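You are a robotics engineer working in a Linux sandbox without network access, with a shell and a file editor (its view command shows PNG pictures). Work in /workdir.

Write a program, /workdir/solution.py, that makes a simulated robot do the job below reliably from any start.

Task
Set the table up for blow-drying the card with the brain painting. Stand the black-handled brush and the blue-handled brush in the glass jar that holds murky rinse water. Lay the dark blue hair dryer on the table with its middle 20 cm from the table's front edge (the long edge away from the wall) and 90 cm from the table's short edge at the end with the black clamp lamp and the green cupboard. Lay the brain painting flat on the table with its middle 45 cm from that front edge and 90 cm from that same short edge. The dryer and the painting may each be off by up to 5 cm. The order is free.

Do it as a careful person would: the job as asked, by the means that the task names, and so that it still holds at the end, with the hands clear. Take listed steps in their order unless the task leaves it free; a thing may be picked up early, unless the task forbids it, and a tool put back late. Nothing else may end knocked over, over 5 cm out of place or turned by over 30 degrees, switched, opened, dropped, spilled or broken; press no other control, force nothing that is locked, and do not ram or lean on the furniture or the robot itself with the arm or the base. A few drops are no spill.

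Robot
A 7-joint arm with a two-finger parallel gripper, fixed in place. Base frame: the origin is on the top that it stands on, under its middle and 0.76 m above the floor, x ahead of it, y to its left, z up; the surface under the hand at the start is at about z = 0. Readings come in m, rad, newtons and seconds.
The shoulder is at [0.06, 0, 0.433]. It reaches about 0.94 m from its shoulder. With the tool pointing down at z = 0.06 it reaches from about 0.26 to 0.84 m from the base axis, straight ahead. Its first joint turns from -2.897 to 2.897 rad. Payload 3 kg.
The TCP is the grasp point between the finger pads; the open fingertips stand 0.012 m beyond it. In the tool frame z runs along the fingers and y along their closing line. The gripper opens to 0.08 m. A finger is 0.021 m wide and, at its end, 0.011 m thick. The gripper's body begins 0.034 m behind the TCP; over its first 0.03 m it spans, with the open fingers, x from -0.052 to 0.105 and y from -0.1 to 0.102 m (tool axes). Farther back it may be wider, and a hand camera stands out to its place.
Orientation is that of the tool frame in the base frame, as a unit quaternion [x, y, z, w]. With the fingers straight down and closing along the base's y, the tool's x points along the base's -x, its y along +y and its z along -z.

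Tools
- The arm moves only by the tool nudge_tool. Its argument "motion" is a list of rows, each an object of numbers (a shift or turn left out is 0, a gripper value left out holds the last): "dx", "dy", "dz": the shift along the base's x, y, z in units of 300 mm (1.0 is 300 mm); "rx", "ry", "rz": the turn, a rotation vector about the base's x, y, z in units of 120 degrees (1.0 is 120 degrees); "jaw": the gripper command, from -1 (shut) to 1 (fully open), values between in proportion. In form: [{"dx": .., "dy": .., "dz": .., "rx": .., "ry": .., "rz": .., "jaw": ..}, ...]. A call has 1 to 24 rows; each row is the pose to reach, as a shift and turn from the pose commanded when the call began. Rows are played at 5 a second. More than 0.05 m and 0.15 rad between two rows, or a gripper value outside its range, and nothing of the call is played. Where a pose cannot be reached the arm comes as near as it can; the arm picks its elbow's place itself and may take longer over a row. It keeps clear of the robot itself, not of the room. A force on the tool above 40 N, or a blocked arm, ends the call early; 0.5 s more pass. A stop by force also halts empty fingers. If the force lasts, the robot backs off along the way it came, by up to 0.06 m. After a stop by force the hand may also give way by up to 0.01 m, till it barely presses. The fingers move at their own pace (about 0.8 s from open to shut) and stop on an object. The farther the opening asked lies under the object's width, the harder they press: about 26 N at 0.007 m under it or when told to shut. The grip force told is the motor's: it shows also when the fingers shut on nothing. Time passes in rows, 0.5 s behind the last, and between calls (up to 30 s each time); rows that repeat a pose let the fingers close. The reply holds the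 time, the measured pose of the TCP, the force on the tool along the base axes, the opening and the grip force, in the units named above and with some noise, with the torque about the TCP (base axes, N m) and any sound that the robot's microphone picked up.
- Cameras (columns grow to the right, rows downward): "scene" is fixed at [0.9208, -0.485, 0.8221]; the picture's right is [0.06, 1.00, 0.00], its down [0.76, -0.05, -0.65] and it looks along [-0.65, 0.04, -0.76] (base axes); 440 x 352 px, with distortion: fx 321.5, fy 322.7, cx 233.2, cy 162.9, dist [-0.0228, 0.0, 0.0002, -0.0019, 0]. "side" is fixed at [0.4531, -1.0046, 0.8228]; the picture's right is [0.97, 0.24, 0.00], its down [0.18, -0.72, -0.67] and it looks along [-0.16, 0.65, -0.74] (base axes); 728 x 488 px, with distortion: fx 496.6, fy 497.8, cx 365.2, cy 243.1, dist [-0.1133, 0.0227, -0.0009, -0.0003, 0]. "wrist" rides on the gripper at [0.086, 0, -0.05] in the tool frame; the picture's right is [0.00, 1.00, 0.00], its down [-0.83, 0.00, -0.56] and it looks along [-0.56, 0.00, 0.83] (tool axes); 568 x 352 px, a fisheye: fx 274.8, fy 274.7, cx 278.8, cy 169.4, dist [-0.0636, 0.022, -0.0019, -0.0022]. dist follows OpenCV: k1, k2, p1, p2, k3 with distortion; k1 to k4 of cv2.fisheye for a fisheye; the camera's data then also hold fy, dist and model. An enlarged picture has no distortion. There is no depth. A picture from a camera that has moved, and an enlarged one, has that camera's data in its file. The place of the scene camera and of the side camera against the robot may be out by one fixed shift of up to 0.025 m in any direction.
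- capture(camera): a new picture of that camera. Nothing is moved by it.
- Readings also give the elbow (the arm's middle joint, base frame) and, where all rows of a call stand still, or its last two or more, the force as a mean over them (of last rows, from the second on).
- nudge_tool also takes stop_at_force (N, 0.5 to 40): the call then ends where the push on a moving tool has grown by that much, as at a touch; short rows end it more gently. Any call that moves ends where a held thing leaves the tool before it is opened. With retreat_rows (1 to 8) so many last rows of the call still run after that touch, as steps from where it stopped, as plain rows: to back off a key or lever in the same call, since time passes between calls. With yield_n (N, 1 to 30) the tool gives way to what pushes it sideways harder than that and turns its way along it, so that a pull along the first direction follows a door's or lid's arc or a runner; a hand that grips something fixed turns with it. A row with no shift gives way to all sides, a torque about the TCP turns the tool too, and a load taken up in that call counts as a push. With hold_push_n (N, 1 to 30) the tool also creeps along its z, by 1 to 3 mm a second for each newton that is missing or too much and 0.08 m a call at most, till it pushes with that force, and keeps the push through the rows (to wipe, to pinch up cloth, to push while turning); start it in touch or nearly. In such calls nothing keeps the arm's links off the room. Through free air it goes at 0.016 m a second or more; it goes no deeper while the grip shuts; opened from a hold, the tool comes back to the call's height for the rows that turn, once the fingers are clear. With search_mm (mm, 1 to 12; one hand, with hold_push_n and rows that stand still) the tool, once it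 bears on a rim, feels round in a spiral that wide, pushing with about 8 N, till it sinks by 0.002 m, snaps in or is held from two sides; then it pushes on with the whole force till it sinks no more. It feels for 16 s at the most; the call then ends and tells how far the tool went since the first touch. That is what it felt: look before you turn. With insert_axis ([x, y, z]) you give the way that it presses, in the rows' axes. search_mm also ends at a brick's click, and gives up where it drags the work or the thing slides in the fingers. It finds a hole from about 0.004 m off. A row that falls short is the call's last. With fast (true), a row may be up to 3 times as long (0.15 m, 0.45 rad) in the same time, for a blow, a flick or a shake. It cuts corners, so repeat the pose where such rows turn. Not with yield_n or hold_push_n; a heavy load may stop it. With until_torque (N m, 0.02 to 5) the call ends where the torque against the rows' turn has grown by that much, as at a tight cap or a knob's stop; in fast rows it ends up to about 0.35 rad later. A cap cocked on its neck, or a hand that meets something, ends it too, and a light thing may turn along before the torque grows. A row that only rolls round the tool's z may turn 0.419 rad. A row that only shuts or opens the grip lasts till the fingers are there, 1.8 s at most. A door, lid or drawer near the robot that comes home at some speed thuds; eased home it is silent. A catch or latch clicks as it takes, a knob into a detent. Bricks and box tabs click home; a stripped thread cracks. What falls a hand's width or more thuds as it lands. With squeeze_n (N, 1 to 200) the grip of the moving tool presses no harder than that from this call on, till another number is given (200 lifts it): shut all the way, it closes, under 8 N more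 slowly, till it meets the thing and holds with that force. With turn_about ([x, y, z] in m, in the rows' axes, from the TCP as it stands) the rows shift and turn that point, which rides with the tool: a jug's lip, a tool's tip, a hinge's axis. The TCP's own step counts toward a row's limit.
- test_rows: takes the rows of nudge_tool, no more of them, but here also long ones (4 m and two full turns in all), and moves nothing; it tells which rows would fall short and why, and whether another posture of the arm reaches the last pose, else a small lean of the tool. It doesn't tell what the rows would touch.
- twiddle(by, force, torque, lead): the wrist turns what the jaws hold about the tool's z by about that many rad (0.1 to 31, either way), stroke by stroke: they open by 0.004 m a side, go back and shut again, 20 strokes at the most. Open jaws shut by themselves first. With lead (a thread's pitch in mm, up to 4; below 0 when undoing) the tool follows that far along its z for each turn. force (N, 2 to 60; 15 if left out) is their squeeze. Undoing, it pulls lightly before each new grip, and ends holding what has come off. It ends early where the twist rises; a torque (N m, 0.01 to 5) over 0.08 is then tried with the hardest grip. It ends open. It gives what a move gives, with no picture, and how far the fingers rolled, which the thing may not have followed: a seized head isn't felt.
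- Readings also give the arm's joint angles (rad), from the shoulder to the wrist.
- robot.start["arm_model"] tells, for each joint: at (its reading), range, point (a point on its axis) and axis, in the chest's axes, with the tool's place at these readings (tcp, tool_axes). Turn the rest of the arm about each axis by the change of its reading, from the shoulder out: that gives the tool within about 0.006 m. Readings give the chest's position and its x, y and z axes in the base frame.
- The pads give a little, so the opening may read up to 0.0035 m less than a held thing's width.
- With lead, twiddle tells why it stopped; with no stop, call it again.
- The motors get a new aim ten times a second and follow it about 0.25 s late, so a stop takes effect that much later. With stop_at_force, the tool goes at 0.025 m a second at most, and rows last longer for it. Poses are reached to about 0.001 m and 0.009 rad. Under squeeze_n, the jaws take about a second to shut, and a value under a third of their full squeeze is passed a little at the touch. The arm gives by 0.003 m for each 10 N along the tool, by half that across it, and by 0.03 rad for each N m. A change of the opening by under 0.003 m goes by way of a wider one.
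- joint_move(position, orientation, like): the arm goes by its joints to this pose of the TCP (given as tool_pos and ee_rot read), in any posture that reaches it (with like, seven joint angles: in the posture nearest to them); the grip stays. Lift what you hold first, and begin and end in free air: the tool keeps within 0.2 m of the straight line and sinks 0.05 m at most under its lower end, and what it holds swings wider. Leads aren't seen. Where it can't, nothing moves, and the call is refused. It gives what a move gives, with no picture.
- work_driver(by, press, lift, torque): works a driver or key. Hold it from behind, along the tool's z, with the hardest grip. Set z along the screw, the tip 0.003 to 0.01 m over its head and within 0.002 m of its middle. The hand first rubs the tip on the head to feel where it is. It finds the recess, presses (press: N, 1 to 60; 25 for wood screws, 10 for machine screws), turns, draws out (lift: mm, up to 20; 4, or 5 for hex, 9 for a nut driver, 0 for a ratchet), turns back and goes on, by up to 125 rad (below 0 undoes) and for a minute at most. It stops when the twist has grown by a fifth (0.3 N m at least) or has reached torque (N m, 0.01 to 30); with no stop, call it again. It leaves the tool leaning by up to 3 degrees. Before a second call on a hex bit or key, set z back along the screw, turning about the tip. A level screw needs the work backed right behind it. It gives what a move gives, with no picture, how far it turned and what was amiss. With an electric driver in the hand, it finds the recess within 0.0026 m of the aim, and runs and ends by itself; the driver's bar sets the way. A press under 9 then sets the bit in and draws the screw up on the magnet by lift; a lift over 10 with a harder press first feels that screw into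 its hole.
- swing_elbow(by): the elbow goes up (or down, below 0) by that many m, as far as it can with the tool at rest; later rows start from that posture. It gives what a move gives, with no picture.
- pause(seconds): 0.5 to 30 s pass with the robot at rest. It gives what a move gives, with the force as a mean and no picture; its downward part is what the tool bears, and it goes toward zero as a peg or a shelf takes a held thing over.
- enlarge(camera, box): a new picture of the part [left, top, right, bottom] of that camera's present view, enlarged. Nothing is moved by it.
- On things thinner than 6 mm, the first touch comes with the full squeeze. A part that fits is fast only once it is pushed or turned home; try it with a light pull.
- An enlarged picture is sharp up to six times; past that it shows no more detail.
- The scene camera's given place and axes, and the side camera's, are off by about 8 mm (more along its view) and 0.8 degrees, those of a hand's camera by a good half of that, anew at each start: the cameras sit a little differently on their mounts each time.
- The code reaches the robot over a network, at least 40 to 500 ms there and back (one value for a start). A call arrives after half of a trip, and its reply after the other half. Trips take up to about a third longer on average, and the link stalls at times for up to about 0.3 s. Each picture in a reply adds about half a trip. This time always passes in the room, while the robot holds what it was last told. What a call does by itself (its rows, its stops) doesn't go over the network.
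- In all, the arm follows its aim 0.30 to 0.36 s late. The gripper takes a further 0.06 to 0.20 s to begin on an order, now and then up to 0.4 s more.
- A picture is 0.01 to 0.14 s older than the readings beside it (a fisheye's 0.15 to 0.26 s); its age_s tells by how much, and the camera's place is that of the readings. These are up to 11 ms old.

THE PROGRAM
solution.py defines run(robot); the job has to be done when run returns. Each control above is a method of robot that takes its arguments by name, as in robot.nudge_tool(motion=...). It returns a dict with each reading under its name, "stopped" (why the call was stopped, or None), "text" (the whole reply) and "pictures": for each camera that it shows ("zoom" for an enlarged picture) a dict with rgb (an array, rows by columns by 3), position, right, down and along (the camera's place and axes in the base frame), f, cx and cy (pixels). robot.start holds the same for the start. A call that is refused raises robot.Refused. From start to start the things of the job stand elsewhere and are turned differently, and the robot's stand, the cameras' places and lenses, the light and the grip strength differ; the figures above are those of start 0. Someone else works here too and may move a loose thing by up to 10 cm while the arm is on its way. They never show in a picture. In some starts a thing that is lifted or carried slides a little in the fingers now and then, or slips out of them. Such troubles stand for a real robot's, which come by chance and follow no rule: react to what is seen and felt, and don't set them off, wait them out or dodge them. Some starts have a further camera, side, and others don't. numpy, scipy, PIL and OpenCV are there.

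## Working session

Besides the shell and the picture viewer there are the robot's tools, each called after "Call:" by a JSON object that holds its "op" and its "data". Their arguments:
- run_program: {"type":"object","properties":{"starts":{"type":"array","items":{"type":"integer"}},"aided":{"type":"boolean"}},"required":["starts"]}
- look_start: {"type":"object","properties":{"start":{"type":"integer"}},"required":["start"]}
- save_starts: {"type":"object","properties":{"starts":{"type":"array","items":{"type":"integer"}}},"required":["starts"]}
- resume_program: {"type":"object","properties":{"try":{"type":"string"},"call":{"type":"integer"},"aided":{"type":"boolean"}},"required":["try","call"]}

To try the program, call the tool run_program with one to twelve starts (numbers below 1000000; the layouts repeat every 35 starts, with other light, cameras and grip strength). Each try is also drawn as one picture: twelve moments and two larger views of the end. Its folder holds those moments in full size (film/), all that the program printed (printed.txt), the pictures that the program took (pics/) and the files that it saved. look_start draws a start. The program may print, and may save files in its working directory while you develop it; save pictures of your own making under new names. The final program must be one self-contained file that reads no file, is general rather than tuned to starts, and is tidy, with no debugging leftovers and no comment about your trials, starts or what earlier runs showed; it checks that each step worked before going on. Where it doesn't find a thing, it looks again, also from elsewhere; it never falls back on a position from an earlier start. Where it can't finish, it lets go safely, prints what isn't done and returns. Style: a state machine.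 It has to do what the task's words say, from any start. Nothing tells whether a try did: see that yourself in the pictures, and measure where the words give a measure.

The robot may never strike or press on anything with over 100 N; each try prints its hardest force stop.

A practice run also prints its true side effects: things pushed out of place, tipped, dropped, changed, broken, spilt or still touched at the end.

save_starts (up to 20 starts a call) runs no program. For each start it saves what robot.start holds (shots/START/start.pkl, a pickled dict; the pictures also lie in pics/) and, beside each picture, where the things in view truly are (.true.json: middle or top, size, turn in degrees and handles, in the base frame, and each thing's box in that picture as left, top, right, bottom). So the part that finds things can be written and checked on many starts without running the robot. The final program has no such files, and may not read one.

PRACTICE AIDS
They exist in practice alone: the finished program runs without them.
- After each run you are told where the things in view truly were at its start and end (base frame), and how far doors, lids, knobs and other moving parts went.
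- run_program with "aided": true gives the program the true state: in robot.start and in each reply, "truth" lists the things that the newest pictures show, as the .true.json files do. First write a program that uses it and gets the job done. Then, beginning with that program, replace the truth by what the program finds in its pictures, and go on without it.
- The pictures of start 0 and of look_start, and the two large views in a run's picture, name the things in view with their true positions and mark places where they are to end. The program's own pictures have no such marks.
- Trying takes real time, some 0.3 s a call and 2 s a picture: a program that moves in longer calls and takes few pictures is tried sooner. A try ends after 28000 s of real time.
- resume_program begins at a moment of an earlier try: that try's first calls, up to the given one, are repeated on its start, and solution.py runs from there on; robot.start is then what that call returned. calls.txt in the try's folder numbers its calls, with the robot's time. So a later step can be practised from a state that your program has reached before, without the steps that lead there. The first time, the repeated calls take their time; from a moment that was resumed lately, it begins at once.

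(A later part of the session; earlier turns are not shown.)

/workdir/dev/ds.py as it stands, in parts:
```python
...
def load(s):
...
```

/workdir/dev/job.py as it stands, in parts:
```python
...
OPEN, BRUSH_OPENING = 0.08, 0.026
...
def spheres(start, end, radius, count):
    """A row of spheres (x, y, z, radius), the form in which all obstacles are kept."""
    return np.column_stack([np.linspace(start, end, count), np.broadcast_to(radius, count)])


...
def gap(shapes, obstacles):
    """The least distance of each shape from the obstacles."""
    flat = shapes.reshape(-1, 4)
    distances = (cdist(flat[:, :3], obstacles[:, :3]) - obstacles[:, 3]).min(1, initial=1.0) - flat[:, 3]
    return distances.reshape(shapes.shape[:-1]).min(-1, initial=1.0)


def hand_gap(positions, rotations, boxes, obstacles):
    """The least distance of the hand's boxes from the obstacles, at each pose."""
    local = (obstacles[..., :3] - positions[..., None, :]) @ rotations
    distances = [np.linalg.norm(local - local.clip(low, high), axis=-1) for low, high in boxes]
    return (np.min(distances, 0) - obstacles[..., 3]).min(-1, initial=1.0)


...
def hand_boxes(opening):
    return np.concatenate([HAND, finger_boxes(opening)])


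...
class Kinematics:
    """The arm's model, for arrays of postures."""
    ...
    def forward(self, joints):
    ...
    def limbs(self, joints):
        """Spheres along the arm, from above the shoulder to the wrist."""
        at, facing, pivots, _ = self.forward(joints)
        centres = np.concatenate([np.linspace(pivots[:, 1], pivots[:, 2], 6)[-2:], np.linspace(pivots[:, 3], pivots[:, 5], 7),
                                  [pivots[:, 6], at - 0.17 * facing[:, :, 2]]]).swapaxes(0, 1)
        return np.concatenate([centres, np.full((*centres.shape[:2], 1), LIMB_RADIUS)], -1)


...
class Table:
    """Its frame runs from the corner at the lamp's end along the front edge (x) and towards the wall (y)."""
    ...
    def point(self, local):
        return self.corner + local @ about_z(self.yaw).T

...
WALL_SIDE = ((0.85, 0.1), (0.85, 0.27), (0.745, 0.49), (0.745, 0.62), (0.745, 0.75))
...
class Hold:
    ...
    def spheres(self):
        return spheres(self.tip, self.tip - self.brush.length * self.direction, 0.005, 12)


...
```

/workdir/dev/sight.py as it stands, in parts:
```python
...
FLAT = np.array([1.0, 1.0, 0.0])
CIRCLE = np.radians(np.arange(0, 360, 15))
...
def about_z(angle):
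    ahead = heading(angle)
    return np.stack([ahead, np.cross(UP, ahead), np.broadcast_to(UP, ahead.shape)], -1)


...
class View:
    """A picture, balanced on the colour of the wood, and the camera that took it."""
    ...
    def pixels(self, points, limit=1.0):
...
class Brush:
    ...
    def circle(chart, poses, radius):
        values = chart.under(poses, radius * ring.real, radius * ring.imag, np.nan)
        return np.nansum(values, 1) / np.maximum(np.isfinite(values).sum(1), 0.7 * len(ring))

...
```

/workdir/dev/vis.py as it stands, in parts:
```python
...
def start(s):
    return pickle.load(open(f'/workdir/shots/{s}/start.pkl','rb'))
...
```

Call:
{"op": "run_program", "data": {"starts": [80], "aided": true}}

```text
start 80: the program ran to its end; ended at 504 s after 325 calls; force stops 0; side effects: none; picture: runs/022_start80/film.png
truly, at the start (base frame, m): flat brush middle [0.277, -0.344, 0.004], turned 75.0 degrees; rinse water jar middle [0.079, -0.346, 0.053], turned 103.0 degrees; round brush middle [0.168, -0.597, 0.004], turned -127.0 degrees; hair dryer middle [0.563, -0.457, 0.046], turned -131.0 degrees; work table front strip top [0.265, -0.654, 0.0], turned -45.0 degrees; brain painting middle [0.553, -0.32, 0.001]; paint-stained table middle top [0.439, -0.368, 0.0], turned -45.0 degrees; dryer heat switch middle [0.5, -0.48, 0.041], slid to 0.016 (shut 0.0, open 0.016); dryer speed switch middle [0.517, -0.49, 0.045], slid to -0.0 (shut 0.0, open 0.016); black lamp head middle [0.442, -0.039, 0.422], turned to -0.0 degrees (shut -25.0, open 40.0); dryer filter lid middle [0.542, -0.589, 0.047], turned to -0.0 degrees (shut 0.0, open 110.0); burnt sienna paint pan middle [0.57, -0.178, 0.008], turned -43.0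 degrees; sap green paint pan middle [0.552, -0.161, 0.008], turned -43.0 degrees; lamp black paint pan middle [0.588, -0.195, 0.008], turned -43.0 degrees; violet paint pan middle [0.534, -0.144, 0.008], turned -43.0 degrees; speckled paint box middle [0.561, -0.165, 0.009], turned -43.0 degrees
truly, at the end (base frame, m): flat brush middle [0.062, -0.339, 0.087], turned -32.0 degrees; rinse water jar middle [0.079, -0.346, 0.053], turned 103.0 degrees; round brush middle [0.065, -0.329, 0.084], turned -50.0 degrees; hair dryer middle [0.393, -0.678, 0.046], turned 21.0 degrees; work table front strip top [0.265, -0.654, 0.0], turned -45.0 degrees; brain painting middle [0.563, -0.496, 0.001]; paint-stained table middle top [0.439, -0.368, 0.0], turned -45.0 degrees
truly, parts that move: dryer heat switch slides from 0 (shut) to 16 (open) mm: 16 at the start, 16 to 16 on the way, 16 at the end; dryer speed switch slides from 0 (shut) to 16 (open) mm: -0 at the start, -0 to -0 on the way, -0 at the end; black lamp head turns from -25 (shut) to 40 (open) degrees: -0 at the start, -0 to -0 on the way, -0 at the end; dryer filter lid turns from 0 (shut) to 110 (open) degrees: -0 at the start, -0 to -0 on the way, -0 at the end; cool shot button slides from 0 (shut) to 4 (open) mm: -0 at the start, -0 to -0 on the way, -0 at the end; white lamp head turns from -25 (shut) to 40 (open) degrees: -0 at the start, -0 to -0 on the way, -0 at the end
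GRASP_BRUSH: the fingers have not closed on the black-handled brush
Done.
```

```bash
cd /workdir/dev; cat > w1.py <<'E'
import pickle,sys,json,glob
from job import *
ims=[]
for s,cam in [(1,'scene'),(1,'side'),(4,'side'),(7,'scene'),(10,'side'),(13,'side'),(17,'side'),(18,'side'),(20,'side'),(28,'side')]:
    d=pickle.load(open(f'../shots/{s}/start.pkl','rb'))
    if cam not in d['pictures']: continue
    v=View(d['pictures'][cam]); px=v.pixels(np.array([[0.442,-0.039,0.422]]))[0]
    print(s,cam,px,v.rgb.shape,v.place)
E
python3 w1.py; python3 - <<'E'
import pickle,glob,sys
sys.path.insert(0,'/workdir/dev')
from job import *
for s in range(40):
    d=pickle.load(open(f'/workdir/shots/{s}/start.pkl','rb'))
    for cam,p in d['pictures'].items():
        v=View(p); px=v.pixels(np.array([[0.442,-0.039,0.422] if s%35 not in(2,16,19,21,26) else [-0.102, 0.301, 0.422]]))[0]
        if 30<px[0]<v.rgb.shape[1]-30 and 30<px[1]<v.rgb.shape[0]-30: print(s,cam,px.round(),v.place.round(2))
E
```

```text
1 scene [380.76517   48.573463] (352, 440, 3) [ 0.7088 -0.8115  0.8636]
1 side [248.8785   37.56752] (488, 728, 3) [-0.3206 -0.6028  0.8637]
4 side [351.84537    -2.6225085] (488, 728, 3) [-0.2595 -0.919   0.7499]
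7 scene [173.6808   17.89565] (352, 440, 3) [-0.4351 -0.7462  0.6936]
10 side [367.63278  -56.295662] (488, 728, 3) [-0.1255 -0.786   0.9386]
13 side [476.84476  67.90088] (488, 728, 3) [ 0.6489 -0.9522  0.7619]
17 side [271.68878   82.464455] (488, 728, 3) [-0.2034 -0.6299  0.9654]
18 side [326.4035   42.33839] (488, 728, 3) [-0.1053 -0.9003  0.7499]
20 side [338.75946  59.39244] (488, 728, 3) [ 0.0076 -1.3696  0.9993]
28 side [516.004    76.45053] (488, 728, 3) [ 0.855  -0.9537  0.6809]
1 scene [381.  49.] [ 0.71 -0.81  0.86]
1 side [249.  38.] [-0.32 -0.6   0.86]
2 side [505.  94.] [0.78 0.62 0.89]
4 scene [332.  34.] [ 0.84 -0.93  0.75]
5 scene [359.  36.] [ 0.94 -0.86  0.71]
5 side [380.  33.] [-0.21 -1.    0.69]
6 side [572.  79.] [ 0.74 -0.81  0.89]
7 side [462.  51.] [ 0.66 -1.21  0.69]
8 side [175.  78.] [-0.32 -0.42  0.9 ]
9 side [518. 146.] [ 1.38 -1.09  1.35]
10 scene [372.  36.] [ 0.82 -0.9   0.71]
11 scene [376. 222.] [ 0.73 -0.15  0.96]
11 side [427.  50.] [ 0.29 -1.23  1.16]
12 scene [380.  91.] [ 0.74 -0.67  0.94]
13 side [477.  68.] [ 0.65 -0.95  0.76]
16 scene [89. 36.] [ 0.16 -0.81  1.1 ]
16 side [601. 200.] [0.29 0.82 0.88]
17 side [272.  82.] [-0.2  -0.63  0.97]
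18 scene [66. 62.] [-0.64 -0.39  0.95]
18 side [326.  42.] [-0.11 -0.9   0.75]
19 side [366.  58.] [ 1.21 -0.49  0.87]
20 side [339.  59.] [ 0.01 -1.37  1.  ]
21 scene [398.  44.] [0.54 0.83 0.7 ]
21 side [491. 139.] [1.12 1.03 1.29]
23 side [552. 122.] [ 1.19 -0.84  1.05]
24 side [412.  80.] [ 0.77 -1.39  0.82]
25 side [532.  48.] [ 0.88 -1.08  1.1 ]
27 scene [398.  81.] [ 0.91 -0.61  0.89]
28 side [516.  76.] [ 0.86 -0.95  0.68]
29 side [533.  72.] [ 0.7  -0.86  0.88]
31 side [524.  91.] [ 1.04 -0.74  0.68]
32 side [565. 146.] [ 1.13 -0.8   1.1 ]
33 scene [166.  33.] [-0.25 -0.59  0.88]
33 side [590. 230.] [ 0.94 -0.32  0.95]
34 scene [356.  60.] [ 1.18 -0.99  0.99]
34 side [407.  39.] [ 0.44 -1.16  0.79]
36 scene [388.  56.] [ 0.92 -0.7   0.74]
36 side [127.  76.] [-0.51 -0.3   0.67]
37 side [114.  66.] [ 0.23 -0.54  0.93]
38 side [267.  67.] [-0.4  -0.83  1.17]
39 scene [160.  36.] [-0.67 -0.67  1.02]
```

```bash
cd /workdir/dev; cat > w1.py <<'E'
import pickle,sys,json,glob
from job import *
ims=[]
for s,cam in [(11,'scene'),(9,'side'),(16,'side'),(33,'side'),(21,'side'),(32,'side')]:
    d=pickle.load(open(f'../shots/{s}/start.pkl','rb'))
    v=View(d['pictures'][cam]); alt=s%35 in(2,16,19,21,26)
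    yaw=np.radians(45 if alt else -45); head=np.array([-0.102, 0.301, 0.422] if alt else [0.442,-0.039,0.422])
    T=Table(head*FLAT-about_z(yaw)@[0.49,0.685,0],yaw)
    im=cv2.resize(d['pictures'][cam]['rgb'],None,fx=2,fy=2); 
    P=lambda p:(v.pixels(np.atleast_2d(p))*2+.5).round().astype(int)
    c=P(head)[0]; cv2.circle(im,c.tolist(),3,(255,0,0),-1)
    for y,z in WALL_SIDE[2:]:
        cv2.polylines(im,[P(T.point(np.array([0.49,y,z])+0.1*np.column_stack([0*CIRCLE,np.cos(CIRCLE),np.sin(CIRCLE)])))],True,(0,255,0))
    im=np.pad(im,((300,300),(300,300),(0,0)))[c[1]+300-230:c[1]+300+230,c[0]+300-230:c[0]+300+230]
    ims.append(im)
cv2.imwrite('../tmp/a.png',np.vstack([np.hstack(ims[:3]),np.hstack(ims[3:])])[...,::-1])
E
python3 w1.py
```

```text
(no output)
```

View /workdir/tmp/a.png

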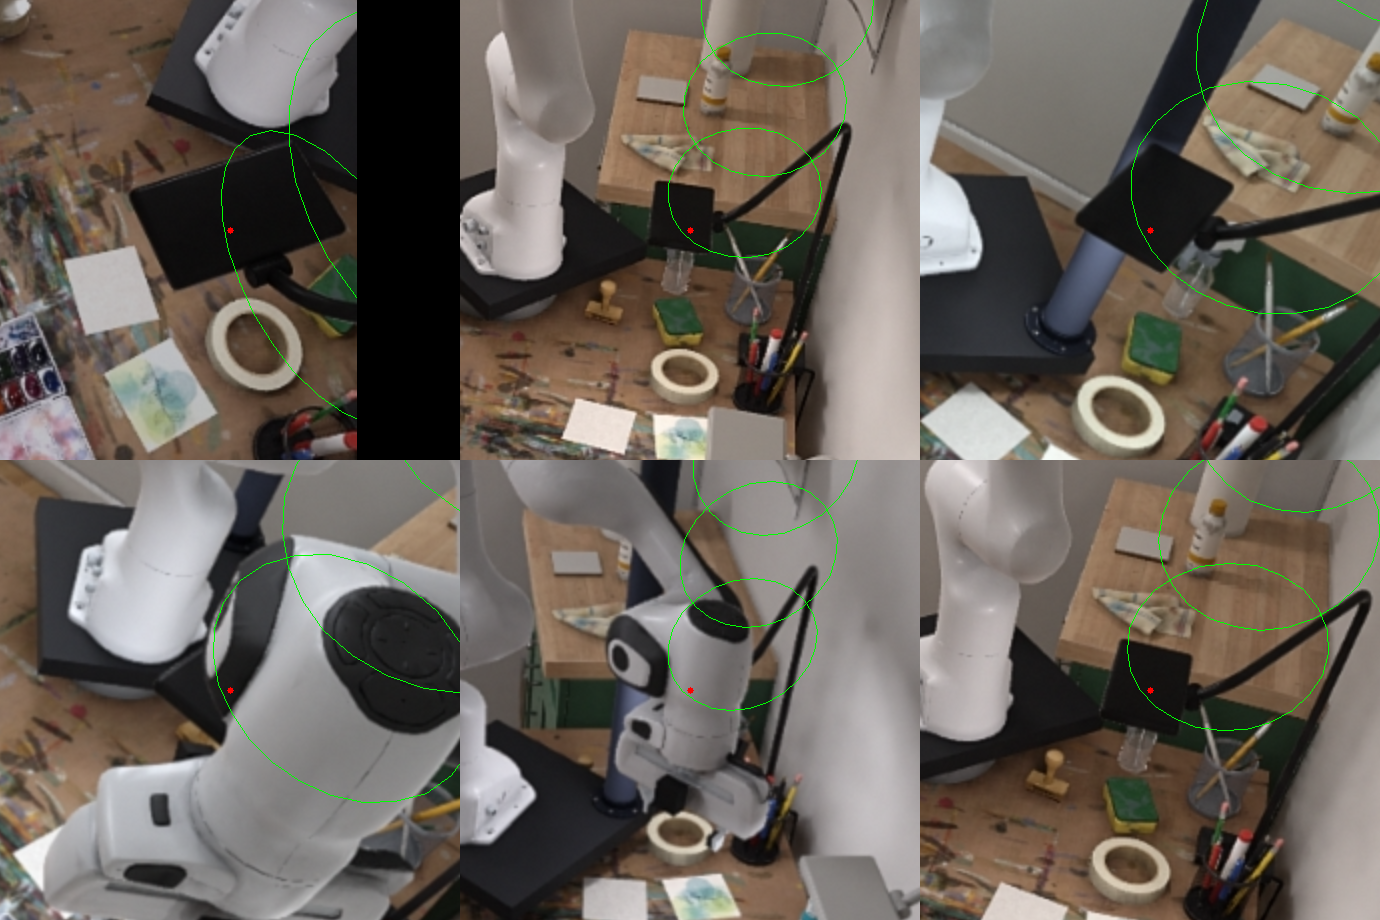

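```bash
cd /workdir/dev; cat > w2.py <<'E'
import pickle,sys,json,glob,re
from job import *
for pat in sys.argv[1:]:
  for f in sorted(glob.glob('../runs/%s/rec.pkl'%pat)):
    d=pickle.load(open(f,'rb')); s=int(re.findall(r'start(\d+)',f)[0]); K=Kinematics(d['start'])
    alt=s%35 in(2,16,19,21,26)
    yaw=np.radians(45 if alt else -45); head=np.array([-0.102, 0.301, 0.422] if alt else [0.442,-0.039,0.422])
    T=Table(head*FLAT-about_z(yaw)@[0.49,0.685,0],yaw)
    ob=np.vstack([spheres(*T.point(np.array([(0.44,y,0.422),(0.54,y,0.422)])),0.012,6) for y in(0.652,0.685,0.72)])
    q=np.array(d['start']['joint angles']); res=[]
    for i,c in enumerate(d['calls'],1):
        if 'rep' not in c or 'joint angles' not in c['rep']: continue
        q2=np.array(c['rep']['joint angles'])
        if np.abs(q2-q).max()>0.01:
            J=np.linspace(q,q2,12); p,R,_,_=K.forward(J); L=K.limbs(J)
            gl=np.array([gap(L[:,k:k+1],ob).min() for k in range(L.shape[1])])
            res.append((min(hand_gap(p,R,hand_boxes(OPEN),ob).min(),gl.min()),i,c['tag'],gl.argmin() if gl.min()<hand_gap(p,R,hand_boxes(OPEN),ob).min() else 'hand'))
        q=q2
    print(f[8:-8],' '.join('%.3f@%d %s %s;'%r for r in sorted(res)[:3]))
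E
python3 w2.py '01[4-8]*' '022*'
```

```text
014_start20 0.049@1 FIND_TABLE hand; 0.052@264 SURVEY 10; 0.052@260 SURVEY 10;
014_start23 -0.027@166 STAND_BRUSH 1; -0.027@162 STAND_BRUSH 1; -0.026@167 STAND_BRUSH 1;
014_start3 0.048@347 SLIDE_CARD 5; 0.050@348 SLIDE_CARD 4; 0.050@349 SLIDE_CARD 4;
014_start30 0.047@220 SLIDE_CARD 5; 0.051@221 SLIDE_CARD 5; 0.051@222 SLIDE_CARD 4;
014_start31 0.051@196 SLIDE_CARD 5; 0.052@197 SLIDE_CARD 4; 0.052@198 SLIDE_CARD 4;
014_start5 0.050@177 SLIDE_CARD 5; 0.053@178 SLIDE_CARD 5; 0.053@179 SLIDE_CARD 4;
015_start37 0.105@246 SLIDE_CARD 5; 0.105@245 SLIDE_CARD 5; 0.106@247 SLIDE_CARD 5;
015_start38 0.009@1 FIND_TABLE hand; 0.049@373 SLIDE_CARD 5; 0.051@374 SLIDE_CARD 4;
015_start55 0.054@209 SLIDE_CARD 5; 0.056@210 SLIDE_CARD 5; 0.057@211 SLIDE_CARD 4;
015_start65 0.029@84 STAND_BRUSH 1; 0.029@88 STAND_BRUSH 1; 0.048@89 STAND_BRUSH 1;
016_start11 0.027@267 GRASP_DRYER 3; 0.028@265 GRASP_DRYER 3; 0.040@268 LAY_DRYER 4;
016_start12 0.049@310 SLIDE_CARD 5; 0.051@311 SLIDE_CARD 5; 0.053@312 SLIDE_CARD 4;
016_start13 0.046@1 FIND_TABLE hand; 0.048@199 SLIDE_CARD 5; 0.050@200 SLIDE_CARD 4;
016_start14 0.051@253 SLIDE_CARD 5; 0.053@254 SLIDE_CARD 4; 0.053@255 SLIDE_CARD 4;
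016_start15 0.047@265 SLIDE_CARD 5; 0.049@266 SLIDE_CARD 4; 0.049@267 SLIDE_CARD 4;
016_start6 0.050@197 SLIDE_CARD 5; 0.053@198 SLIDE_CARD 5; 0.053@199 SLIDE_CARD 4;
016_start8 0.041@1 FIND_TABLE hand; 0.051@192 SLIDE_CARD 5; 0.054@193 SLIDE_CARD 5;
016_start9 0.052@251 SLIDE_CARD 5; 0.054@252 SLIDE_CARD 5; 0.055@253 SLIDE_CARD 4;
017_start16 0.107@201 SLIDE_CARD 7; 0.107@202 SLIDE_CARD 7; 0.109@203 SLIDE_CARD 5;
017_start17 0.049@275 SLIDE_CARD 5; 0.051@276 SLIDE_CARD 4; 0.051@277 SLIDE_CARD 4;
017_start18 0.048@201 SLIDE_CARD 5; 0.049@202 SLIDE_CARD 4; 0.049@203 SLIDE_CARD 4;
017_start19 0.108@200 SLIDE_CARD 5; 0.108@201 SLIDE_CARD 5; 0.109@202 SLIDE_CARD 5;
017_start21 0.096@1 FIND_TABLE hand; 0.098@298 SLIDE_CARD 7; 0.098@299 SLIDE_CARD 7;
017_start24 0.047@208 SLIDE_CARD 5; 0.048@209 SLIDE_CARD 4; 0.048@210 SLIDE_CARD 4;
017_start25 0.051@638 SLIDE_CARD 5; 0.053@639 SLIDE_CARD 4; 0.053@640 SLIDE_CARD 4;
017_start26 0.108@246 SLIDE_CARD 6; 0.109@247 SLIDE_CARD 5; 0.110@248 SLIDE_CARD 5;
017_start46 0.024@1 FIND_TABLE hand; 0.027@211 GRASP_DRYER 3; 0.027@213 GRASP_DRYER 3;
018_start27 0.054@200 SLIDE_CARD 5; 0.055@201 SLIDE_CARD 4; 0.055@202 SLIDE_CARD 4;
018_start28 0.049@315 SLIDE_CARD 5; 0.049@316 SLIDE_CARD 4; 0.049@317 SLIDE_CARD 4;
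018_start29 0.030@156 GRASP_DRYER 4; 0.032@158 GRASP_DRYER 4; 0.036@159 LAY_DRYER 4;
018_start32 0.047@201 SLIDE_CARD 5; 0.048@202 SLIDE_CARD 4; 0.048@203 SLIDE_CARD 4;
018_start33 0.044@267 SLIDE_CARD 5; 0.047@268 SLIDE_CARD 4; 0.047@269 SLIDE_CARD 4;
018_start34 0.049@267 SLIDE_CARD 5; 0.052@268 SLIDE_CARD 4; 0.052@269 SLIDE_CARD 4;
018_start60 0.049@312 SLIDE_CARD 5; 0.051@313 SLIDE_CARD 4; 0.051@314 SLIDE_CARD 4;
022_start80 0.049@275 SLIDE_CARD 5; 0.051@276 SLIDE_CARD 4; 0.051@277 SLIDE_CARD 4;
```

```bash
cd /workdir; awk '$1>72 {printf "%s:%s ", $1, substr($4,1,1)}' runs/019_start80/calls.txt; echo; grep -n " 33[0-9]\.[0-9] s" runs/019_start80/calls.txt; echo 'def run(robot): print(robot.start["tool_pos"], robot.start["elbow"], robot.start["joint angles"])' > solution.py; python3 - <<'E'
import cv2,glob,numpy as np
fs=sorted(glob.glob('/workdir/runs/019_start80/film/*.png'))
ims=[cv2.imread(f) for f in fs]; print(ims[0].shape)
cv2.imwrite('/workdir/tmp/a.png',np.hstack([ims[9],ims[10]]))
E
```

```text
73:j 74:p 75:c 76:n 77:n 78:n 79:n 80:n 81:n 82:j 83:j 84:j 85:j 86:p 87:e 88:n 89:p 90:e 91:n 92:n 93:n 94:n 95:j 96:j 97:j 98:j 99:p 100:e 101:j 102:j 103:p 104:e 105:j 106:j 107:p 108:e 109:j 110:p 111:c 112:n 113:n 114:n 115:n 116:n 117:n 118:j 119:j 120:j 121:j 122:j 123:j 124:p 125:e 126:n 127:p 128:e 129:n 130:n 131:n 132:n 133:j 134:j 135:j 136:j 137:p 138:e 139:j 140:j 141:p 142:e 143:j 144:j 145:p 146:e 147:j 148:j 149:p 150:c 151:n 152:n 153:n 154:n 155:n 156:n 157:n 158:n 159:n 160:n 161:j 162:j 163:p 164:c 165:e 166:j 167:p 168:c 169:e 170:j 171:j 172:p 173:c 174:e 175:j 176:j 177:p 178:c 179:e 180:j 181:j 182:j 183:p 184:c 185:e 186:j 187:p 188:c 189:e 190:j 191:j 192:p 193:e 194:j 195:j 196:p 197:e 198:j 199:j 200:j 201:j 202:p 203:e 204:j 205:j 206:p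 207:c 208:n 209:n 210:n 211:n 212:n 213:p 214:c 215:j 216:j 217:p 218:c 219:e 220:j 221:p 222:c 223:e 224:j 225:j 226:p 227:c 228:e 229:j 230:j 231:p 232:c 233:e 234:j 235:j 236:j 237:p 238:c 239:e 240:j 241:p 242:c 243:e 244:j 245:j 246:p 247:e 248:j 249:j 250:p 251:e 252:j 253:j 254:j 255:j 256:p 257:e 
209:209 332.7 s nudge_tool
210:210 334.9 s nudge_tool
(400, 640, 3)
```

Call:
{"op": "resume_program", "data": {"try": "runs/019_start80", "call": 198}}

```text
start 80: the program ran to its end; ended at 310 s after 0 calls; force stops 0; side effects: none; picture: runs/023_start80/film.png
truly, at the start (base frame, m): flat brush middle [0.277, -0.344, 0.004], turned 75.0 degrees; rinse water jar middle [0.079, -0.346, 0.053], turned 103.0 degrees; round brush middle [0.168, -0.597, 0.004], turned -127.0 degrees; hair dryer middle [0.563, -0.457, 0.046], turned -131.0 degrees; work table front strip top [0.265, -0.654, 0.0], turned -45.0 degrees; brain painting middle [0.553, -0.32, 0.001]; paint-stained table middle top [0.439, -0.368, 0.0], turned -45.0 degrees; dryer heat switch middle [0.5, -0.48, 0.041], slid to 0.016 (shut 0.0, open 0.016); dryer speed switch middle [0.517, -0.49, 0.045], slid to -0.0 (shut 0.0, open 0.016); black lamp head middle [0.442, -0.039, 0.422], turned to -0.0 degrees (shut -25.0, open 40.0); dryer filter lid middle [0.542, -0.589, 0.047], turned to -0.0 degrees (shut 0.0, open 110.0); burnt sienna paint pan middle [0.57, -0.178, 0.008], turned -43.0 degrees; sap green paint pan middle [0.552, -0.161, 0.008], turned -43.0 degrees; lamp black paint pan middle [0.588, -0.195, 0.008], turned -43.0 degrees; violet paint pan middle [0.534, -0.144, 0.008], turned -43.0 degrees; speckled paint box middle [0.561, -0.165, 0.009],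 turned -43.0 degrees
truly, at the end (base frame, m): flat brush middle [0.058, -0.331, 0.096], turned -60.0 degrees; rinse water jar middle [0.079, -0.346, 0.053], turned 103.0 degrees; round brush middle [0.065, -0.328, 0.085], turned -52.0 degrees; hair dryer middle [0.392, -0.679, 0.046], turned 20.0 degrees; work table front strip top [0.265, -0.654, 0.0], turned -45.0 degrees; brain painting middle [0.553, -0.32, 0.001]; paint-stained table middle top [0.439, -0.368, 0.0], turned -45.0 degrees
truly, parts that move: dryer heat switch slides from 0 (shut) to 16 (open) mm: 16 at the start, 16 to 16 on the way, 16 at the end; dryer speed switch slides from 0 (shut) to 16 (open) mm: -0 at the start, -0 to -0 on the way, -0 at the end; black lamp head turns from -25 (shut) to 40 (open) degrees: -0 at the start, -0 to -0 on the way, -0 at the end; dryer filter lid turns from 0 (shut) to 110 (open) degrees: -0 at the start, -0 to -0 on the way, -0 at the end; white lamp head turns from -25 (shut) to 40 (open) degrees: -0 at the start, -0 to -0 on the way, -0 at the end
[0.0825, -0.3362, 0.3159] [0.048, 0.0575, 0.7554] [-1.449, -0.431, -0.072, 2.824, -0.007, 0.822, 0.04]
```

Call:
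{"op": "resume_program", "data": {"try": "runs/019_start80", "call": 209}}

```text
start 80: the program ran to its end; ended at 332 s after 0 calls; force stops 0; side effects: none; picture: runs/024_start80/film.png
truly, at the start (base frame, m): flat brush middle [0.277, -0.344, 0.004], turned 75.0 degrees; rinse water jar middle [0.079, -0.346, 0.053], turned 103.0 degrees; round brush middle [0.168, -0.597, 0.004], turned -127.0 degrees; hair dryer middle [0.563, -0.457, 0.046], turned -131.0 degrees; work table front strip top [0.265, -0.654, 0.0], turned -45.0 degrees; brain painting middle [0.553, -0.32, 0.001]; paint-stained table middle top [0.439, -0.368, 0.0], turned -45.0 degrees; dryer heat switch middle [0.5, -0.48, 0.041], slid to 0.016 (shut 0.0, open 0.016); dryer speed switch middle [0.517, -0.49, 0.045], slid to -0.0 (shut 0.0, open 0.016); black lamp head middle [0.442, -0.039, 0.422], turned to -0.0 degrees (shut -25.0, open 40.0); dryer filter lid middle [0.542, -0.589, 0.047], turned to -0.0 degrees (shut 0.0, open 110.0); burnt sienna paint pan middle [0.57, -0.178, 0.008], turned -43.0 degrees; sap green paint pan middle [0.552, -0.161, 0.008], turned -43.0 degrees; lamp black paint pan middle [0.588, -0.195, 0.008], turned -43.0 degrees; violet paint pan middle [0.534, -0.144, 0.008], turned -43.0 degrees; speckled paint box middle [0.561, -0.165, 0.009], turned -43.0 degrees
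truly, at the end (base frame, m): flat brush middle [0.058, -0.331, 0.096], turned -60.0 degrees; rinse water jar middle [0.079, -0.346, 0.053], turned 103.0 degrees; round brush middle [0.065, -0.328, 0.085], turned -52.0 degrees; hair dryer middle [0.392, -0.679, 0.046], turned 20.0 degrees; work table front strip top [0.265, -0.654, 0.0], turned -45.0 degrees; brain painting middle [0.553, -0.32, 0.001]; paint-stained table middle top [0.439, -0.368, 0.0], turned -45.0 degrees; viridian paint pan middle [0.623, -0.228, 0.008], turned -43.0 degrees; olive green paint pan middle [0.641, -0.244, 0.008], turned -43.0 degrees; yellow ochre paint pan middle [0.659, -0.261, 0.008], turned -43.0 degrees; paint box with a sponge middle [0.668, -0.265, 0.009], turned -43.0 degrees; lamp black paint pan middle [0.588, -0.195, 0.008], turned -43.0 degrees; sepia paint pan middle [0.677, -0.278, 0.008], turned -43.0 degrees; burnt sienna paint pan middle [0.57, -0.178, 0.008], turned -43.0 degrees; white paint pan middle [0.695, -0.295, 0.008], turned -43.0 degrees; turquoise paint pan middle [0.648, -0.202, 0.008], turned -43.0 degrees
truly, parts that move: dryer heat switch slides from 0 (shut) to 16 (open) mm: 16 at the start, 16 to 16 on the way, 16 at the end; dryer speed switch slides from 0 (shut) to 16 (open) mm: -0 at the start, -0 to -0 on the way, -0 at the end; black lamp head turns from -25 (shut) to 40 (open) degrees: -0 at the start, -0 to -0 on the way, -0 at the end; dryer filter lid turns from 0 (shut) to 110 (open) degrees: -0 at the start, -0 to -0 on the way, -0 at the end
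[0.5508, -0.3218, 0.0208] [0.309, -0.1624, 0.5667] [-0.583, 0.897, 0.002, 1.923, 0.003, 0.318, -2.176]
```

Call:
{"op": "resume_program", "data": {"try": "runs/019_start80", "call": 216}}

```text
start 80: the program ran to its end; ended at 348 s after 0 calls; force stops 0; side effects: none; picture: runs/025_start80/film.png
truly, at the start (base frame, m): flat brush middle [0.277, -0.344, 0.004], turned 75.0 degrees; rinse water jar middle [0.079, -0.346, 0.053], turned 103.0 degrees; round brush middle [0.168, -0.597, 0.004], turned -127.0 degrees; hair dryer middle [0.563, -0.457, 0.046], turned -131.0 degrees; work table front strip top [0.265, -0.654, 0.0], turned -45.0 degrees; brain painting middle [0.553, -0.32, 0.001]; paint-stained table middle top [0.439, -0.368, 0.0], turned -45.0 degrees; dryer heat switch middle [0.5, -0.48, 0.041], slid to 0.016 (shut 0.0, open 0.016); dryer speed switch middle [0.517, -0.49, 0.045], slid to -0.0 (shut 0.0, open 0.016); black lamp head middle [0.442, -0.039, 0.422], turned to -0.0 degrees (shut -25.0, open 40.0); dryer filter lid middle [0.542, -0.589, 0.047], turned to -0.0 degrees (shut 0.0, open 110.0); burnt sienna paint pan middle [0.57, -0.178, 0.008], turned -43.0 degrees; sap green paint pan middle [0.552, -0.161, 0.008], turned -43.0 degrees; lamp black paint pan middle [0.588, -0.195, 0.008], turned -43.0 degrees; violet paint pan middle [0.534, -0.144, 0.008], turned -43.0 degrees; speckled paint box middle [0.561, -0.165, 0.009], turned -43.0 degrees
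truly, at the end (base frame, m): flat brush middle [0.058, -0.331, 0.096], turned -60.0 degrees; rinse water jar middle [0.079, -0.346, 0.053], turned 103.0 degrees; round brush middle [0.065, -0.328, 0.085], turned -52.0 degrees; hair dryer middle [0.392, -0.679, 0.046], turned 20.0 degrees; work table front strip top [0.265, -0.654, 0.0], turned -45.0 degrees; brain painting middle [0.572, -0.492, 0.001]; paint-stained table middle top [0.439, -0.368, 0.0], turned -45.0 degrees; cool shot button middle [0.417, -0.656, 0.031], slid to -0.0 (shut 0.0, open 0.004); dryer filter lid middle [0.473, -0.574, 0.047], turned to -0.0 degrees (shut 0.0, open 110.0); dryer speed switch middle [0.447, -0.672, 0.045], slid to -0.0 (shut 0.0, open 0.016)
truly, parts that move: dryer heat switch slides from 0 (shut) to 16 (open) mm: 16 at the start, 16 to 16 on the way, 16 at the end; dryer speed switch slides from 0 (shut) to 16 (open) mm: -0 at the start, -0 to -0 on the way, -0 at the end; black lamp head turns from -25 (shut) to 40 (open) degrees: -0 at the start, -0 to -0 on the way, -0 at the end; dryer filter lid turns from 0 (shut) to 110 (open) degrees: -0 at the start, -0 to -0 on the way, -0 at the end; cool shot button slides from 0 (shut) to 4 (open) mm: -0 at the start, -0 to -0 on the way, -0 at the end
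[0.1422, -0.4582, 0.284] [0.108, -0.1145, 0.7354] [-1.059, 0.141, -0.194, 2.293, -0.466, 1.061, -0.689]
```

Call:
{"op": "resume_program", "data": {"try": "runs/019_start80", "call": 236}}

```text
start 80: the program ran to its end; ended at 368 s after 0 calls; force stops 0; side effects: none; picture: runs/026_start80/film.png
truly, at the start (base frame, m): flat brush middle [0.277, -0.344, 0.004], turned 75.0 degrees; rinse water jar middle [0.079, -0.346, 0.053], turned 103.0 degrees; round brush middle [0.168, -0.597, 0.004], turned -127.0 degrees; hair dryer middle [0.563, -0.457, 0.046], turned -131.0 degrees; work table front strip top [0.265, -0.654, 0.0], turned -45.0 degrees; brain painting middle [0.553, -0.32, 0.001]; paint-stained table middle top [0.439, -0.368, 0.0], turned -45.0 degrees; dryer heat switch middle [0.5, -0.48, 0.041], slid to 0.016 (shut 0.0, open 0.016); dryer speed switch middle [0.517, -0.49, 0.045], slid to -0.0 (shut 0.0, open 0.016); black lamp head middle [0.442, -0.039, 0.422], turned to -0.0 degrees (shut -25.0, open 40.0); dryer filter lid middle [0.542, -0.589, 0.047], turned to -0.0 degrees (shut 0.0, open 110.0); burnt sienna paint pan middle [0.57, -0.178, 0.008], turned -43.0 degrees; sap green paint pan middle [0.552, -0.161, 0.008], turned -43.0 degrees; lamp black paint pan middle [0.588, -0.195, 0.008], turned -43.0 degrees; violet paint pan middle [0.534, -0.144, 0.008], turned -43.0 degrees; speckled paint box middle [0.561, -0.165, 0.009], turned -43.0 degrees
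truly, at the end (base frame, m): flat brush middle [0.058, -0.331, 0.096], turned -60.0 degrees; rinse water jar middle [0.079, -0.346, 0.053], turned 103.0 degrees; round brush middle [0.065, -0.328, 0.085], turned -52.0 degrees; hair dryer middle [0.392, -0.679, 0.046], turned 20.0 degrees; work table front strip top [0.265, -0.654, 0.0], turned -45.0 degrees; brain painting middle [0.572, -0.492, 0.001]; paint-stained table middle top [0.439, -0.368, 0.0], turned -45.0 degrees; black lamp head middle [0.442, -0.039, 0.422], turned to -0.0 degrees (shut -25.0, open 40.0); sap green paint pan middle [0.552, -0.161, 0.008], turned -43.0 degrees; burnt sienna paint pan middle [0.57, -0.178, 0.008], turned -43.0 degrees; violet paint pan middle [0.534, -0.144, 0.008], turned -43.0 degrees; speckled paint box middle [0.561, -0.165, 0.009], turned -43.0 degrees; lamp black paint pan middle [0.588, -0.195, 0.008], turned -43.0 degrees; indigo paint pan middle [0.516, -0.128, 0.008], turned -43.0 degrees; viridian paint pan middle [0.623, -0.228, 0.008], turned -43.0 degrees; dryer filter lid middle [0.473, -0.574, 0.047], turned to -0.0 degrees (shut 0.0, open 110.0)
truly, parts that move: dryer heat switch slides from 0 (shut) to 16 (open) mm: 16 at the start, 16 to 16 on the way, 16 at the end; dryer speed switch slides from 0 (shut) to 16 (open) mm: -0 at the start, -0 to -0 on the way, -0 at the end; black lamp head turns from -25 (shut) to 40 (open) degrees: -0 at the start, -0 to -0 on the way, -0 at the end; dryer filter lid turns from 0 (shut) to 110 (open) degrees: -0 at the start, -0 to -0 on the way, -0 at the end; cool shot button slides from 0 (shut) to 4 (open) mm: -0 at the start, -0 to -0 on the way, -0 at the end
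[0.4184, -0.3095, 0.2836] [0.194, -0.0885, 0.7174] [-0.538, 0.26, -0.106, 2.096, -0.173, 1.281, -0.295]
```

Call:
{"op": "resume_program", "data": {"try": "runs/019_start80", "call": 253}}

```text
start 80: the program ran to its end; ended at 391 s after 0 calls; force stops 0; side effects: none; picture: runs/027_start80/film.png
truly, at the start (base frame, m): flat brush middle [0.277, -0.344, 0.004], turned 75.0 degrees; rinse water jar middle [0.079, -0.346, 0.053], turned 103.0 degrees; round brush middle [0.168, -0.597, 0.004], turned -127.0 degrees; hair dryer middle [0.563, -0.457, 0.046], turned -131.0 degrees; work table front strip top [0.265, -0.654, 0.0], turned -45.0 degrees; brain painting middle [0.553, -0.32, 0.001]; paint-stained table middle top [0.439, -0.368, 0.0], turned -45.0 degrees; dryer heat switch middle [0.5, -0.48, 0.041], slid to 0.016 (shut 0.0, open 0.016); dryer speed switch middle [0.517, -0.49, 0.045], slid to -0.0 (shut 0.0, open 0.016); black lamp head middle [0.442, -0.039, 0.422], turned to -0.0 degrees (shut -25.0, open 40.0); dryer filter lid middle [0.542, -0.589, 0.047], turned to -0.0 degrees (shut 0.0, open 110.0); burnt sienna paint pan middle [0.57, -0.178, 0.008], turned -43.0 degrees; sap green paint pan middle [0.552, -0.161, 0.008], turned -43.0 degrees; lamp black paint pan middle [0.588, -0.195, 0.008], turned -43.0 degrees; violet paint pan middle [0.534, -0.144, 0.008], turned -43.0 degrees; speckled paint box middle [0.561, -0.165, 0.009], turned -43.0 degrees
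truly, at the end (base frame, m): flat brush middle [0.058, -0.331, 0.096], turned -60.0 degrees; rinse water jar middle [0.079, -0.346, 0.053], turned 103.0 degrees; round brush middle [0.065, -0.328, 0.085], turned -52.0 degrees; hair dryer middle [0.392, -0.679, 0.046], turned 20.0 degrees; work table front strip top [0.265, -0.654, 0.0], turned -45.0 degrees; brain painting middle [0.572, -0.492, 0.001]; paint-stained table middle top [0.439, -0.368, 0.0], turned -45.0 degrees
truly, parts that move: dryer heat switch slides from 0 (shut) to 16 (open) mm: 16 at the start, 16 to 16 on the way, 16 at the end; dryer speed switch slides from 0 (shut) to 16 (open) mm: -0 at the start, -0 to -0 on the way, -0 at the end; black lamp head turns from -25 (shut) to 40 (open) degrees: -0 at the start, -0 to -0 on the way, -0 at the end; dryer filter lid turns from 0 (shut) to 110 (open) degrees: -0 at the start, -0 to -0 on the way, -0 at the end; cool shot button slides from 0 (shut) to 4 (open) mm: -0 at the start, -0 to -0 on the way, -0 at the end
[0.0676, -0.3419, 0.3161] [0.052, 0.0605, 0.7544] [-1.482, -0.438, -0.049, 2.841, -0.127, 0.77, -0.707]
```

Call:
{"op": "resume_program", "data": {"try": "runs/019_start80", "call": 257}}

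```text
start 80: the program ran to its end; ended at 396 s after 0 calls; force stops 0; side effects: none; picture: runs/028_start80/film.png
truly, at the start (base frame, m): flat brush middle [0.277, -0.344, 0.004], turned 75.0 degrees; rinse water jar middle [0.079, -0.346, 0.053], turned 103.0 degrees; round brush middle [0.168, -0.597, 0.004], turned -127.0 degrees; hair dryer middle [0.563, -0.457, 0.046], turned -131.0 degrees; work table front strip top [0.265, -0.654, 0.0], turned -45.0 degrees; brain painting middle [0.553, -0.32, 0.001]; paint-stained table middle top [0.439, -0.368, 0.0], turned -45.0 degrees; dryer heat switch middle [0.5, -0.48, 0.041], slid to 0.016 (shut 0.0, open 0.016); dryer speed switch middle [0.517, -0.49, 0.045], slid to -0.0 (shut 0.0, open 0.016); black lamp head middle [0.442, -0.039, 0.422], turned to -0.0 degrees (shut -25.0, open 40.0); dryer filter lid middle [0.542, -0.589, 0.047], turned to -0.0 degrees (shut 0.0, open 110.0); burnt sienna paint pan middle [0.57, -0.178, 0.008], turned -43.0 degrees; sap green paint pan middle [0.552, -0.161, 0.008], turned -43.0 degrees; lamp black paint pan middle [0.588, -0.195, 0.008], turned -43.0 degrees; violet paint pan middle [0.534, -0.144, 0.008], turned -43.0 degrees; speckled paint box middle [0.561, -0.165, 0.009], turned -43.0 degrees
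truly, at the end (base frame, m): flat brush middle [0.058, -0.331, 0.096], turned -60.0 degrees; rinse water jar middle [0.079, -0.346, 0.053], turned 103.0 degrees; round brush middle [0.065, -0.328, 0.085], turned -52.0 degrees; hair dryer middle [0.392, -0.679, 0.046], turned 20.0 degrees; work table front strip top [0.265, -0.654, 0.0], turned -45.0 degrees; brain painting middle [0.572, -0.492, 0.001]; paint-stained table middle top [0.439, -0.368, 0.0], turned -45.0 degrees
truly, parts that move: dryer heat switch slides from 0 (shut) to 16 (open) mm: 16 at the start, 16 to 16 on the way, 16 at the end; dryer speed switch slides from 0 (shut) to 16 (open) mm: -0 at the start, -0 to -0 on the way, -0 at the end; black lamp head turns from -25 (shut) to 40 (open) degrees: -0 at the start, -0 to -0 on the way, -0 at the end; dryer filter lid turns from 0 (shut) to 110 (open) degrees: -0 at the start, -0 to -0 on the way, -0 at the end
[0.0543, -0.3529, 0.3179] [0.0498, 0.0609, 0.7532] [-1.482, -0.435, -0.063, 2.85, -0.305, 0.707, -1.569]
```

Call:
{"op": "resume_program", "data": {"try": "runs/019_start80", "call": 126}}

```text
start 80: the program ran to its end; ended at 200 s after 0 calls; force stops 0; side effects: flat brush is still touched; picture: runs/029_start80/film.png
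truly, at the start (base frame, m): flat brush middle [0.277, -0.344, 0.004], turned 75.0 degrees; rinse water jar middle [0.079, -0.346, 0.053], turned 103.0 degrees; round brush middle [0.168, -0.597, 0.004], turned -127.0 degrees; hair dryer middle [0.563, -0.457, 0.046], turned -131.0 degrees; work table front strip top [0.265, -0.654, 0.0], turned -45.0 degrees; brain painting middle [0.553, -0.32, 0.001]; paint-stained table middle top [0.439, -0.368, 0.0], turned -45.0 degrees; dryer heat switch middle [0.5, -0.48, 0.041], slid to 0.016 (shut 0.0, open 0.016); dryer speed switch middle [0.517, -0.49, 0.045], slid to -0.0 (shut 0.0, open 0.016); black lamp head middle [0.442, -0.039, 0.422], turned to -0.0 degrees (shut -25.0, open 40.0); dryer filter lid middle [0.542, -0.589, 0.047], turned to -0.0 degrees (shut 0.0, open 110.0); burnt sienna paint pan middle [0.57, -0.178, 0.008], turned -43.0 degrees; sap green paint pan middle [0.552, -0.161, 0.008], turned -43.0 degrees; lamp black paint pan middle [0.588, -0.195, 0.008], turned -43.0 degrees; violet paint pan middle [0.534, -0.144, 0.008], turned -43.0 degrees; speckled paint box middle [0.561, -0.165, 0.009], turned -43.0 degrees
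truly, at the end (base frame, m): flat brush middle [0.066, -0.351, 0.108], turned -49.0 degrees; rinse water jar middle [0.079, -0.346, 0.053], turned 103.0 degrees; round brush middle [0.001, -0.324, 0.004], turned 113.0 degrees; hair dryer middle [0.563, -0.457, 0.046], turned -131.0 degrees; work table front strip top [0.265, -0.654, 0.0], turned -45.0 degrees; brain painting middle [0.553, -0.32, 0.001]; paint-stained table middle top [0.439, -0.368, 0.0], turned -45.0 degrees
truly, parts that move: dryer heat switch slides from 0 (shut) to 16 (open) mm: 16 at the start, 16 to 16 on the way, 16 at the end; dryer speed switch slides from 0 (shut) to 16 (open) mm: -0 at the start, -0 to -0 on the way, -0 at the end; black lamp head turns from -25 (shut) to 40 (open) degrees: -0 at the start, -0 to -0 on the way, -0 at the end; dryer filter lid turns from 0 (shut) to 110 (open) degrees: -0 at the start, -0 to -0 on the way, -0 at the end
[0.0707, -0.3546, 0.1668] [0.0666, -0.2723, 0.6118] [-1.676, 0.754, 0.412, 2.021, -0.639, 1.803, -3.149]
```

```bash
cd /workdir; sed -i 's/    print(f\[8:-8\]/    if "-v" in sys.argv: [print(i,c["name"],c["tag"],np.round(c["rep"]["elbow"],2),c["rep"]["tool_pos"],c["rep"]["joint angles"]) for i,c in enumerate(d["calls"],1) if c["tag"]=="STAND_BRUSH" and c["name"] in("joint_move","nudge_tool")]\n    print(f[8:-8]/' dev/w2.py; cd dev; python3 w2.py '022*' -v | head -40
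```

```text
82 joint_move STAND_BRUSH [ 0.12 -0.19  0.69] [0.1677, -0.5033, 0.1859] [-1.234, 0.415, -0.07, 2.175, -0.302, 0.792, -2.354]
83 joint_move STAND_BRUSH [ 0.12 -0.19  0.7 ] [0.1345, -0.4438, 0.2132] [-1.203, 0.37, -0.077, 2.169, -0.342, 1.175, -2.719]
84 joint_move STAND_BRUSH [ 0.13 -0.18  0.7 ] [0.1031, -0.3891, 0.2456] [-1.201, 0.37, -0.052, 2.159, -0.398, 1.524, -3.065]
85 joint_move STAND_BRUSH [ 0.14 -0.2   0.68] [0.0788, -0.3445, 0.26] [-1.175, 0.45, -0.063, 2.145, -0.431, 1.792, -3.395]
88 nudge_tool STAND_BRUSH [ 0.16 -0.25  0.61] [0.08, -0.3472, 0.1426] [-1.187, 0.742, -0.059, 2.039, -0.415, 1.618, -3.328]
91 nudge_tool STAND_BRUSH [ 0.16 -0.25  0.61] [0.0801, -0.3472, 0.1426] [-1.187, 0.742, -0.059, 2.039, -0.415, 1.618, -3.328]
92 nudge_tool STAND_BRUSH [ 0.18 -0.26  0.58] [0.1438, -0.4085, 0.1676] [-1.138, 0.836, -0.033, 1.738, -0.367, 1.829, -3.367]
93 nudge_tool STAND_BRUSH [ 0.17 -0.25  0.61] [0.1415, -0.4092, 0.2149] [-1.138, 0.731, -0.035, 1.782, -0.375, 1.887, -3.389]
94 nudge_tool STAND_BRUSH [ 0.17 -0.25  0.61] [0.1415, -0.4092, 0.2148] [-1.138, 0.731, -0.035, 1.782, -0.375, 1.887, -3.389]
95 joint_move STAND_BRUSH [ 0.12 -0.18  0.7 ] [0.1089, -0.3964, 0.2572] [-1.216, 0.368, -0.066, 2.108, -0.309, 1.564, -2.606]
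96 joint_move STAND_BRUSH [ 0.07 -0.08  0.75] [0.0827, -0.3714, 0.2913] [-1.258, 0.003, -0.133, 2.431, -0.265, 1.246, -1.81]
97 joint_move STAND_BRUSH [0.05 0.04 0.76] [0.0608, -0.3392, 0.3142] [-1.464, -0.363, -0.037, 2.759, -0.223, 0.923, -1.011]
98 joint_move STAND_BRUSH [0.05 0.06 0.75] [0.0565, -0.3322, 0.3173] [-1.492, -0.435, -0.033, 2.82, -0.208, 0.866, -0.853]
101 joint_move STAND_BRUSH [0.06 0.06 0.75] [0.0785, -0.3225, 0.3173] [-1.56, -0.436, 0.051, 2.81, 0.028, 0.92, -0.028]
102 joint_move STAND_BRUSH [0.06 0.06 0.76] [0.0867, -0.3196, 0.3178] [-1.559, -0.438, 0.051, 2.808, 0.093, 0.937, 0.26]
105 joint_move STAND_BRUSH [0.06 0.06 0.75] [0.1023, -0.3379, 0.3167] [-1.504, -0.433, 0.007, 2.831, 0.206, 0.799, 1.086]
106 joint_move STAND_BRUSH [0.06 0.06 0.75] [0.1062, -0.3459, 0.3172] [-1.543, -0.433, 0.056, 2.843, 0.297, 0.742, 1.429]
177 joint_move STAND_BRUSH [ 0.1  -0.08  0.75] [0.2176, -0.2871, 0.2005] [-1.133, 0.028, 0.033, 2.712, 0.126, 0.759, -2.056]
178 joint_move STAND_BRUSH [ 0.1  -0.08  0.75] [0.1792, -0.2871, 0.2299] [-1.129, 0.024, -0.003, 2.609, -0.098, 1.082, -1.51]
179 joint_move STAND_BRUSH [ 0.1  -0.1   0.74] [0.1202, -0.3026, 0.2587] [-1.122, 0.075, -0.045, 2.508, -0.347, 1.356, -0.953]
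180 joint_move STAND_BRUSH [ 0.12 -0.14  0.72] [0.0562, -0.3327, 0.2699] [-1.089, 0.213, -0.127, 2.41, -0.6, 1.538, -0.344]
183 nudge_tool STAND_BRUSH [ 0.16 -0.21  0.66] [0.0662, -0.338, 0.1529] [-1.127, 0.539, -0.089, 2.309, -0.599, 1.342, -0.227]
186 nudge_tool STAND_BRUSH [ 0.16 -0.21  0.66] [0.0662, -0.3381, 0.1529] [-1.127, 0.539, -0.089, 2.309, -0.599, 1.342, -0.227]
187 nudge_tool STAND_BRUSH [ 0.17 -0.21  0.66] [0.1378, -0.3794, 0.1915] [-1.08, 0.555, -0.023, 2.103, -0.51, 1.543, -0.269]
188 nudge_tool STAND_BRUSH [ 0.16 -0.18  0.69] [0.1366, -0.3793, 0.241] [-1.068, 0.44, -0.031, 2.133, -0.506, 1.618, -0.311]
189 nudge_tool STAND_BRUSH [ 0.16 -0.19  0.68] [0.1366, -0.3793, 0.2409] [-1.068, 0.442, -0.031, 2.133, -0.506, 1.618, -0.311]
190 joint_move STAND_BRUSH [0.05 0.04 0.76] [0.0852, -0.3211, 0.3134] [-1.426, -0.379, -0.061, 2.763, -0.045, 0.99, 0.054]
191 joint_move STAND_BRUSH [0.05 0.06 0.75] [0.0802, -0.3196, 0.3179] [-1.475, -0.435, -0.038, 2.803, -0.009, 0.944, 0.068]
194 joint_move STAND_BRUSH [0.06 0.06 0.76] [0.1006, -0.3344, 0.3169] [-1.527, -0.435, 0.03, 2.826, 0.201, 0.831, 0.909]
195 joint_move STAND_BRUSH [0.06 0.06 0.75] [0.106, -0.3387, 0.3172] [-1.525, -0.436, 0.031, 2.836, 0.264, 0.792, 1.194]
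198 joint_move STAND_BRUSH [0.05 0.06 0.75] [0.0888, -0.3396, 0.3159] [-1.487, -0.436, -0.024, 2.84, 0.082, 0.778, 0.408]
199 joint_move STAND_BRUSH [0.05 0.06 0.75] [0.0723, -0.3414, 0.3156] [-1.482, -0.438, -0.042, 2.841, -0.091, 0.77, -0.374]
200 joint_move STAND_BRUSH [0.05 0.06 0.75] [0.0566, -0.3451, 0.3175] [-1.485, -0.436, -0.049, 2.84, -0.251, 0.766, -1.168]
201 joint_move STAND_BRUSH [0.05 0.06 0.75] [0.0533, -0.3456, 0.3171] [-1.463, -0.436, -0.077, 2.841, -0.302, 0.763, -1.311]
022_start80 0.049@275 SLIDE_CARD 5; 0.051@276 SLIDE_CARD 4; 0.051@277 SLIDE_CARD 4;
```

```bash
cd /workdir; cat > solution.py <<'E'
import pickle
def run(robot):
    out=[robot.capture(camera=c) for c in("scene","side")]
    pickle.dump(dict(start=robot.start,out=out),open("dump.pkl","wb"))
E
```

```text
(no output)
```

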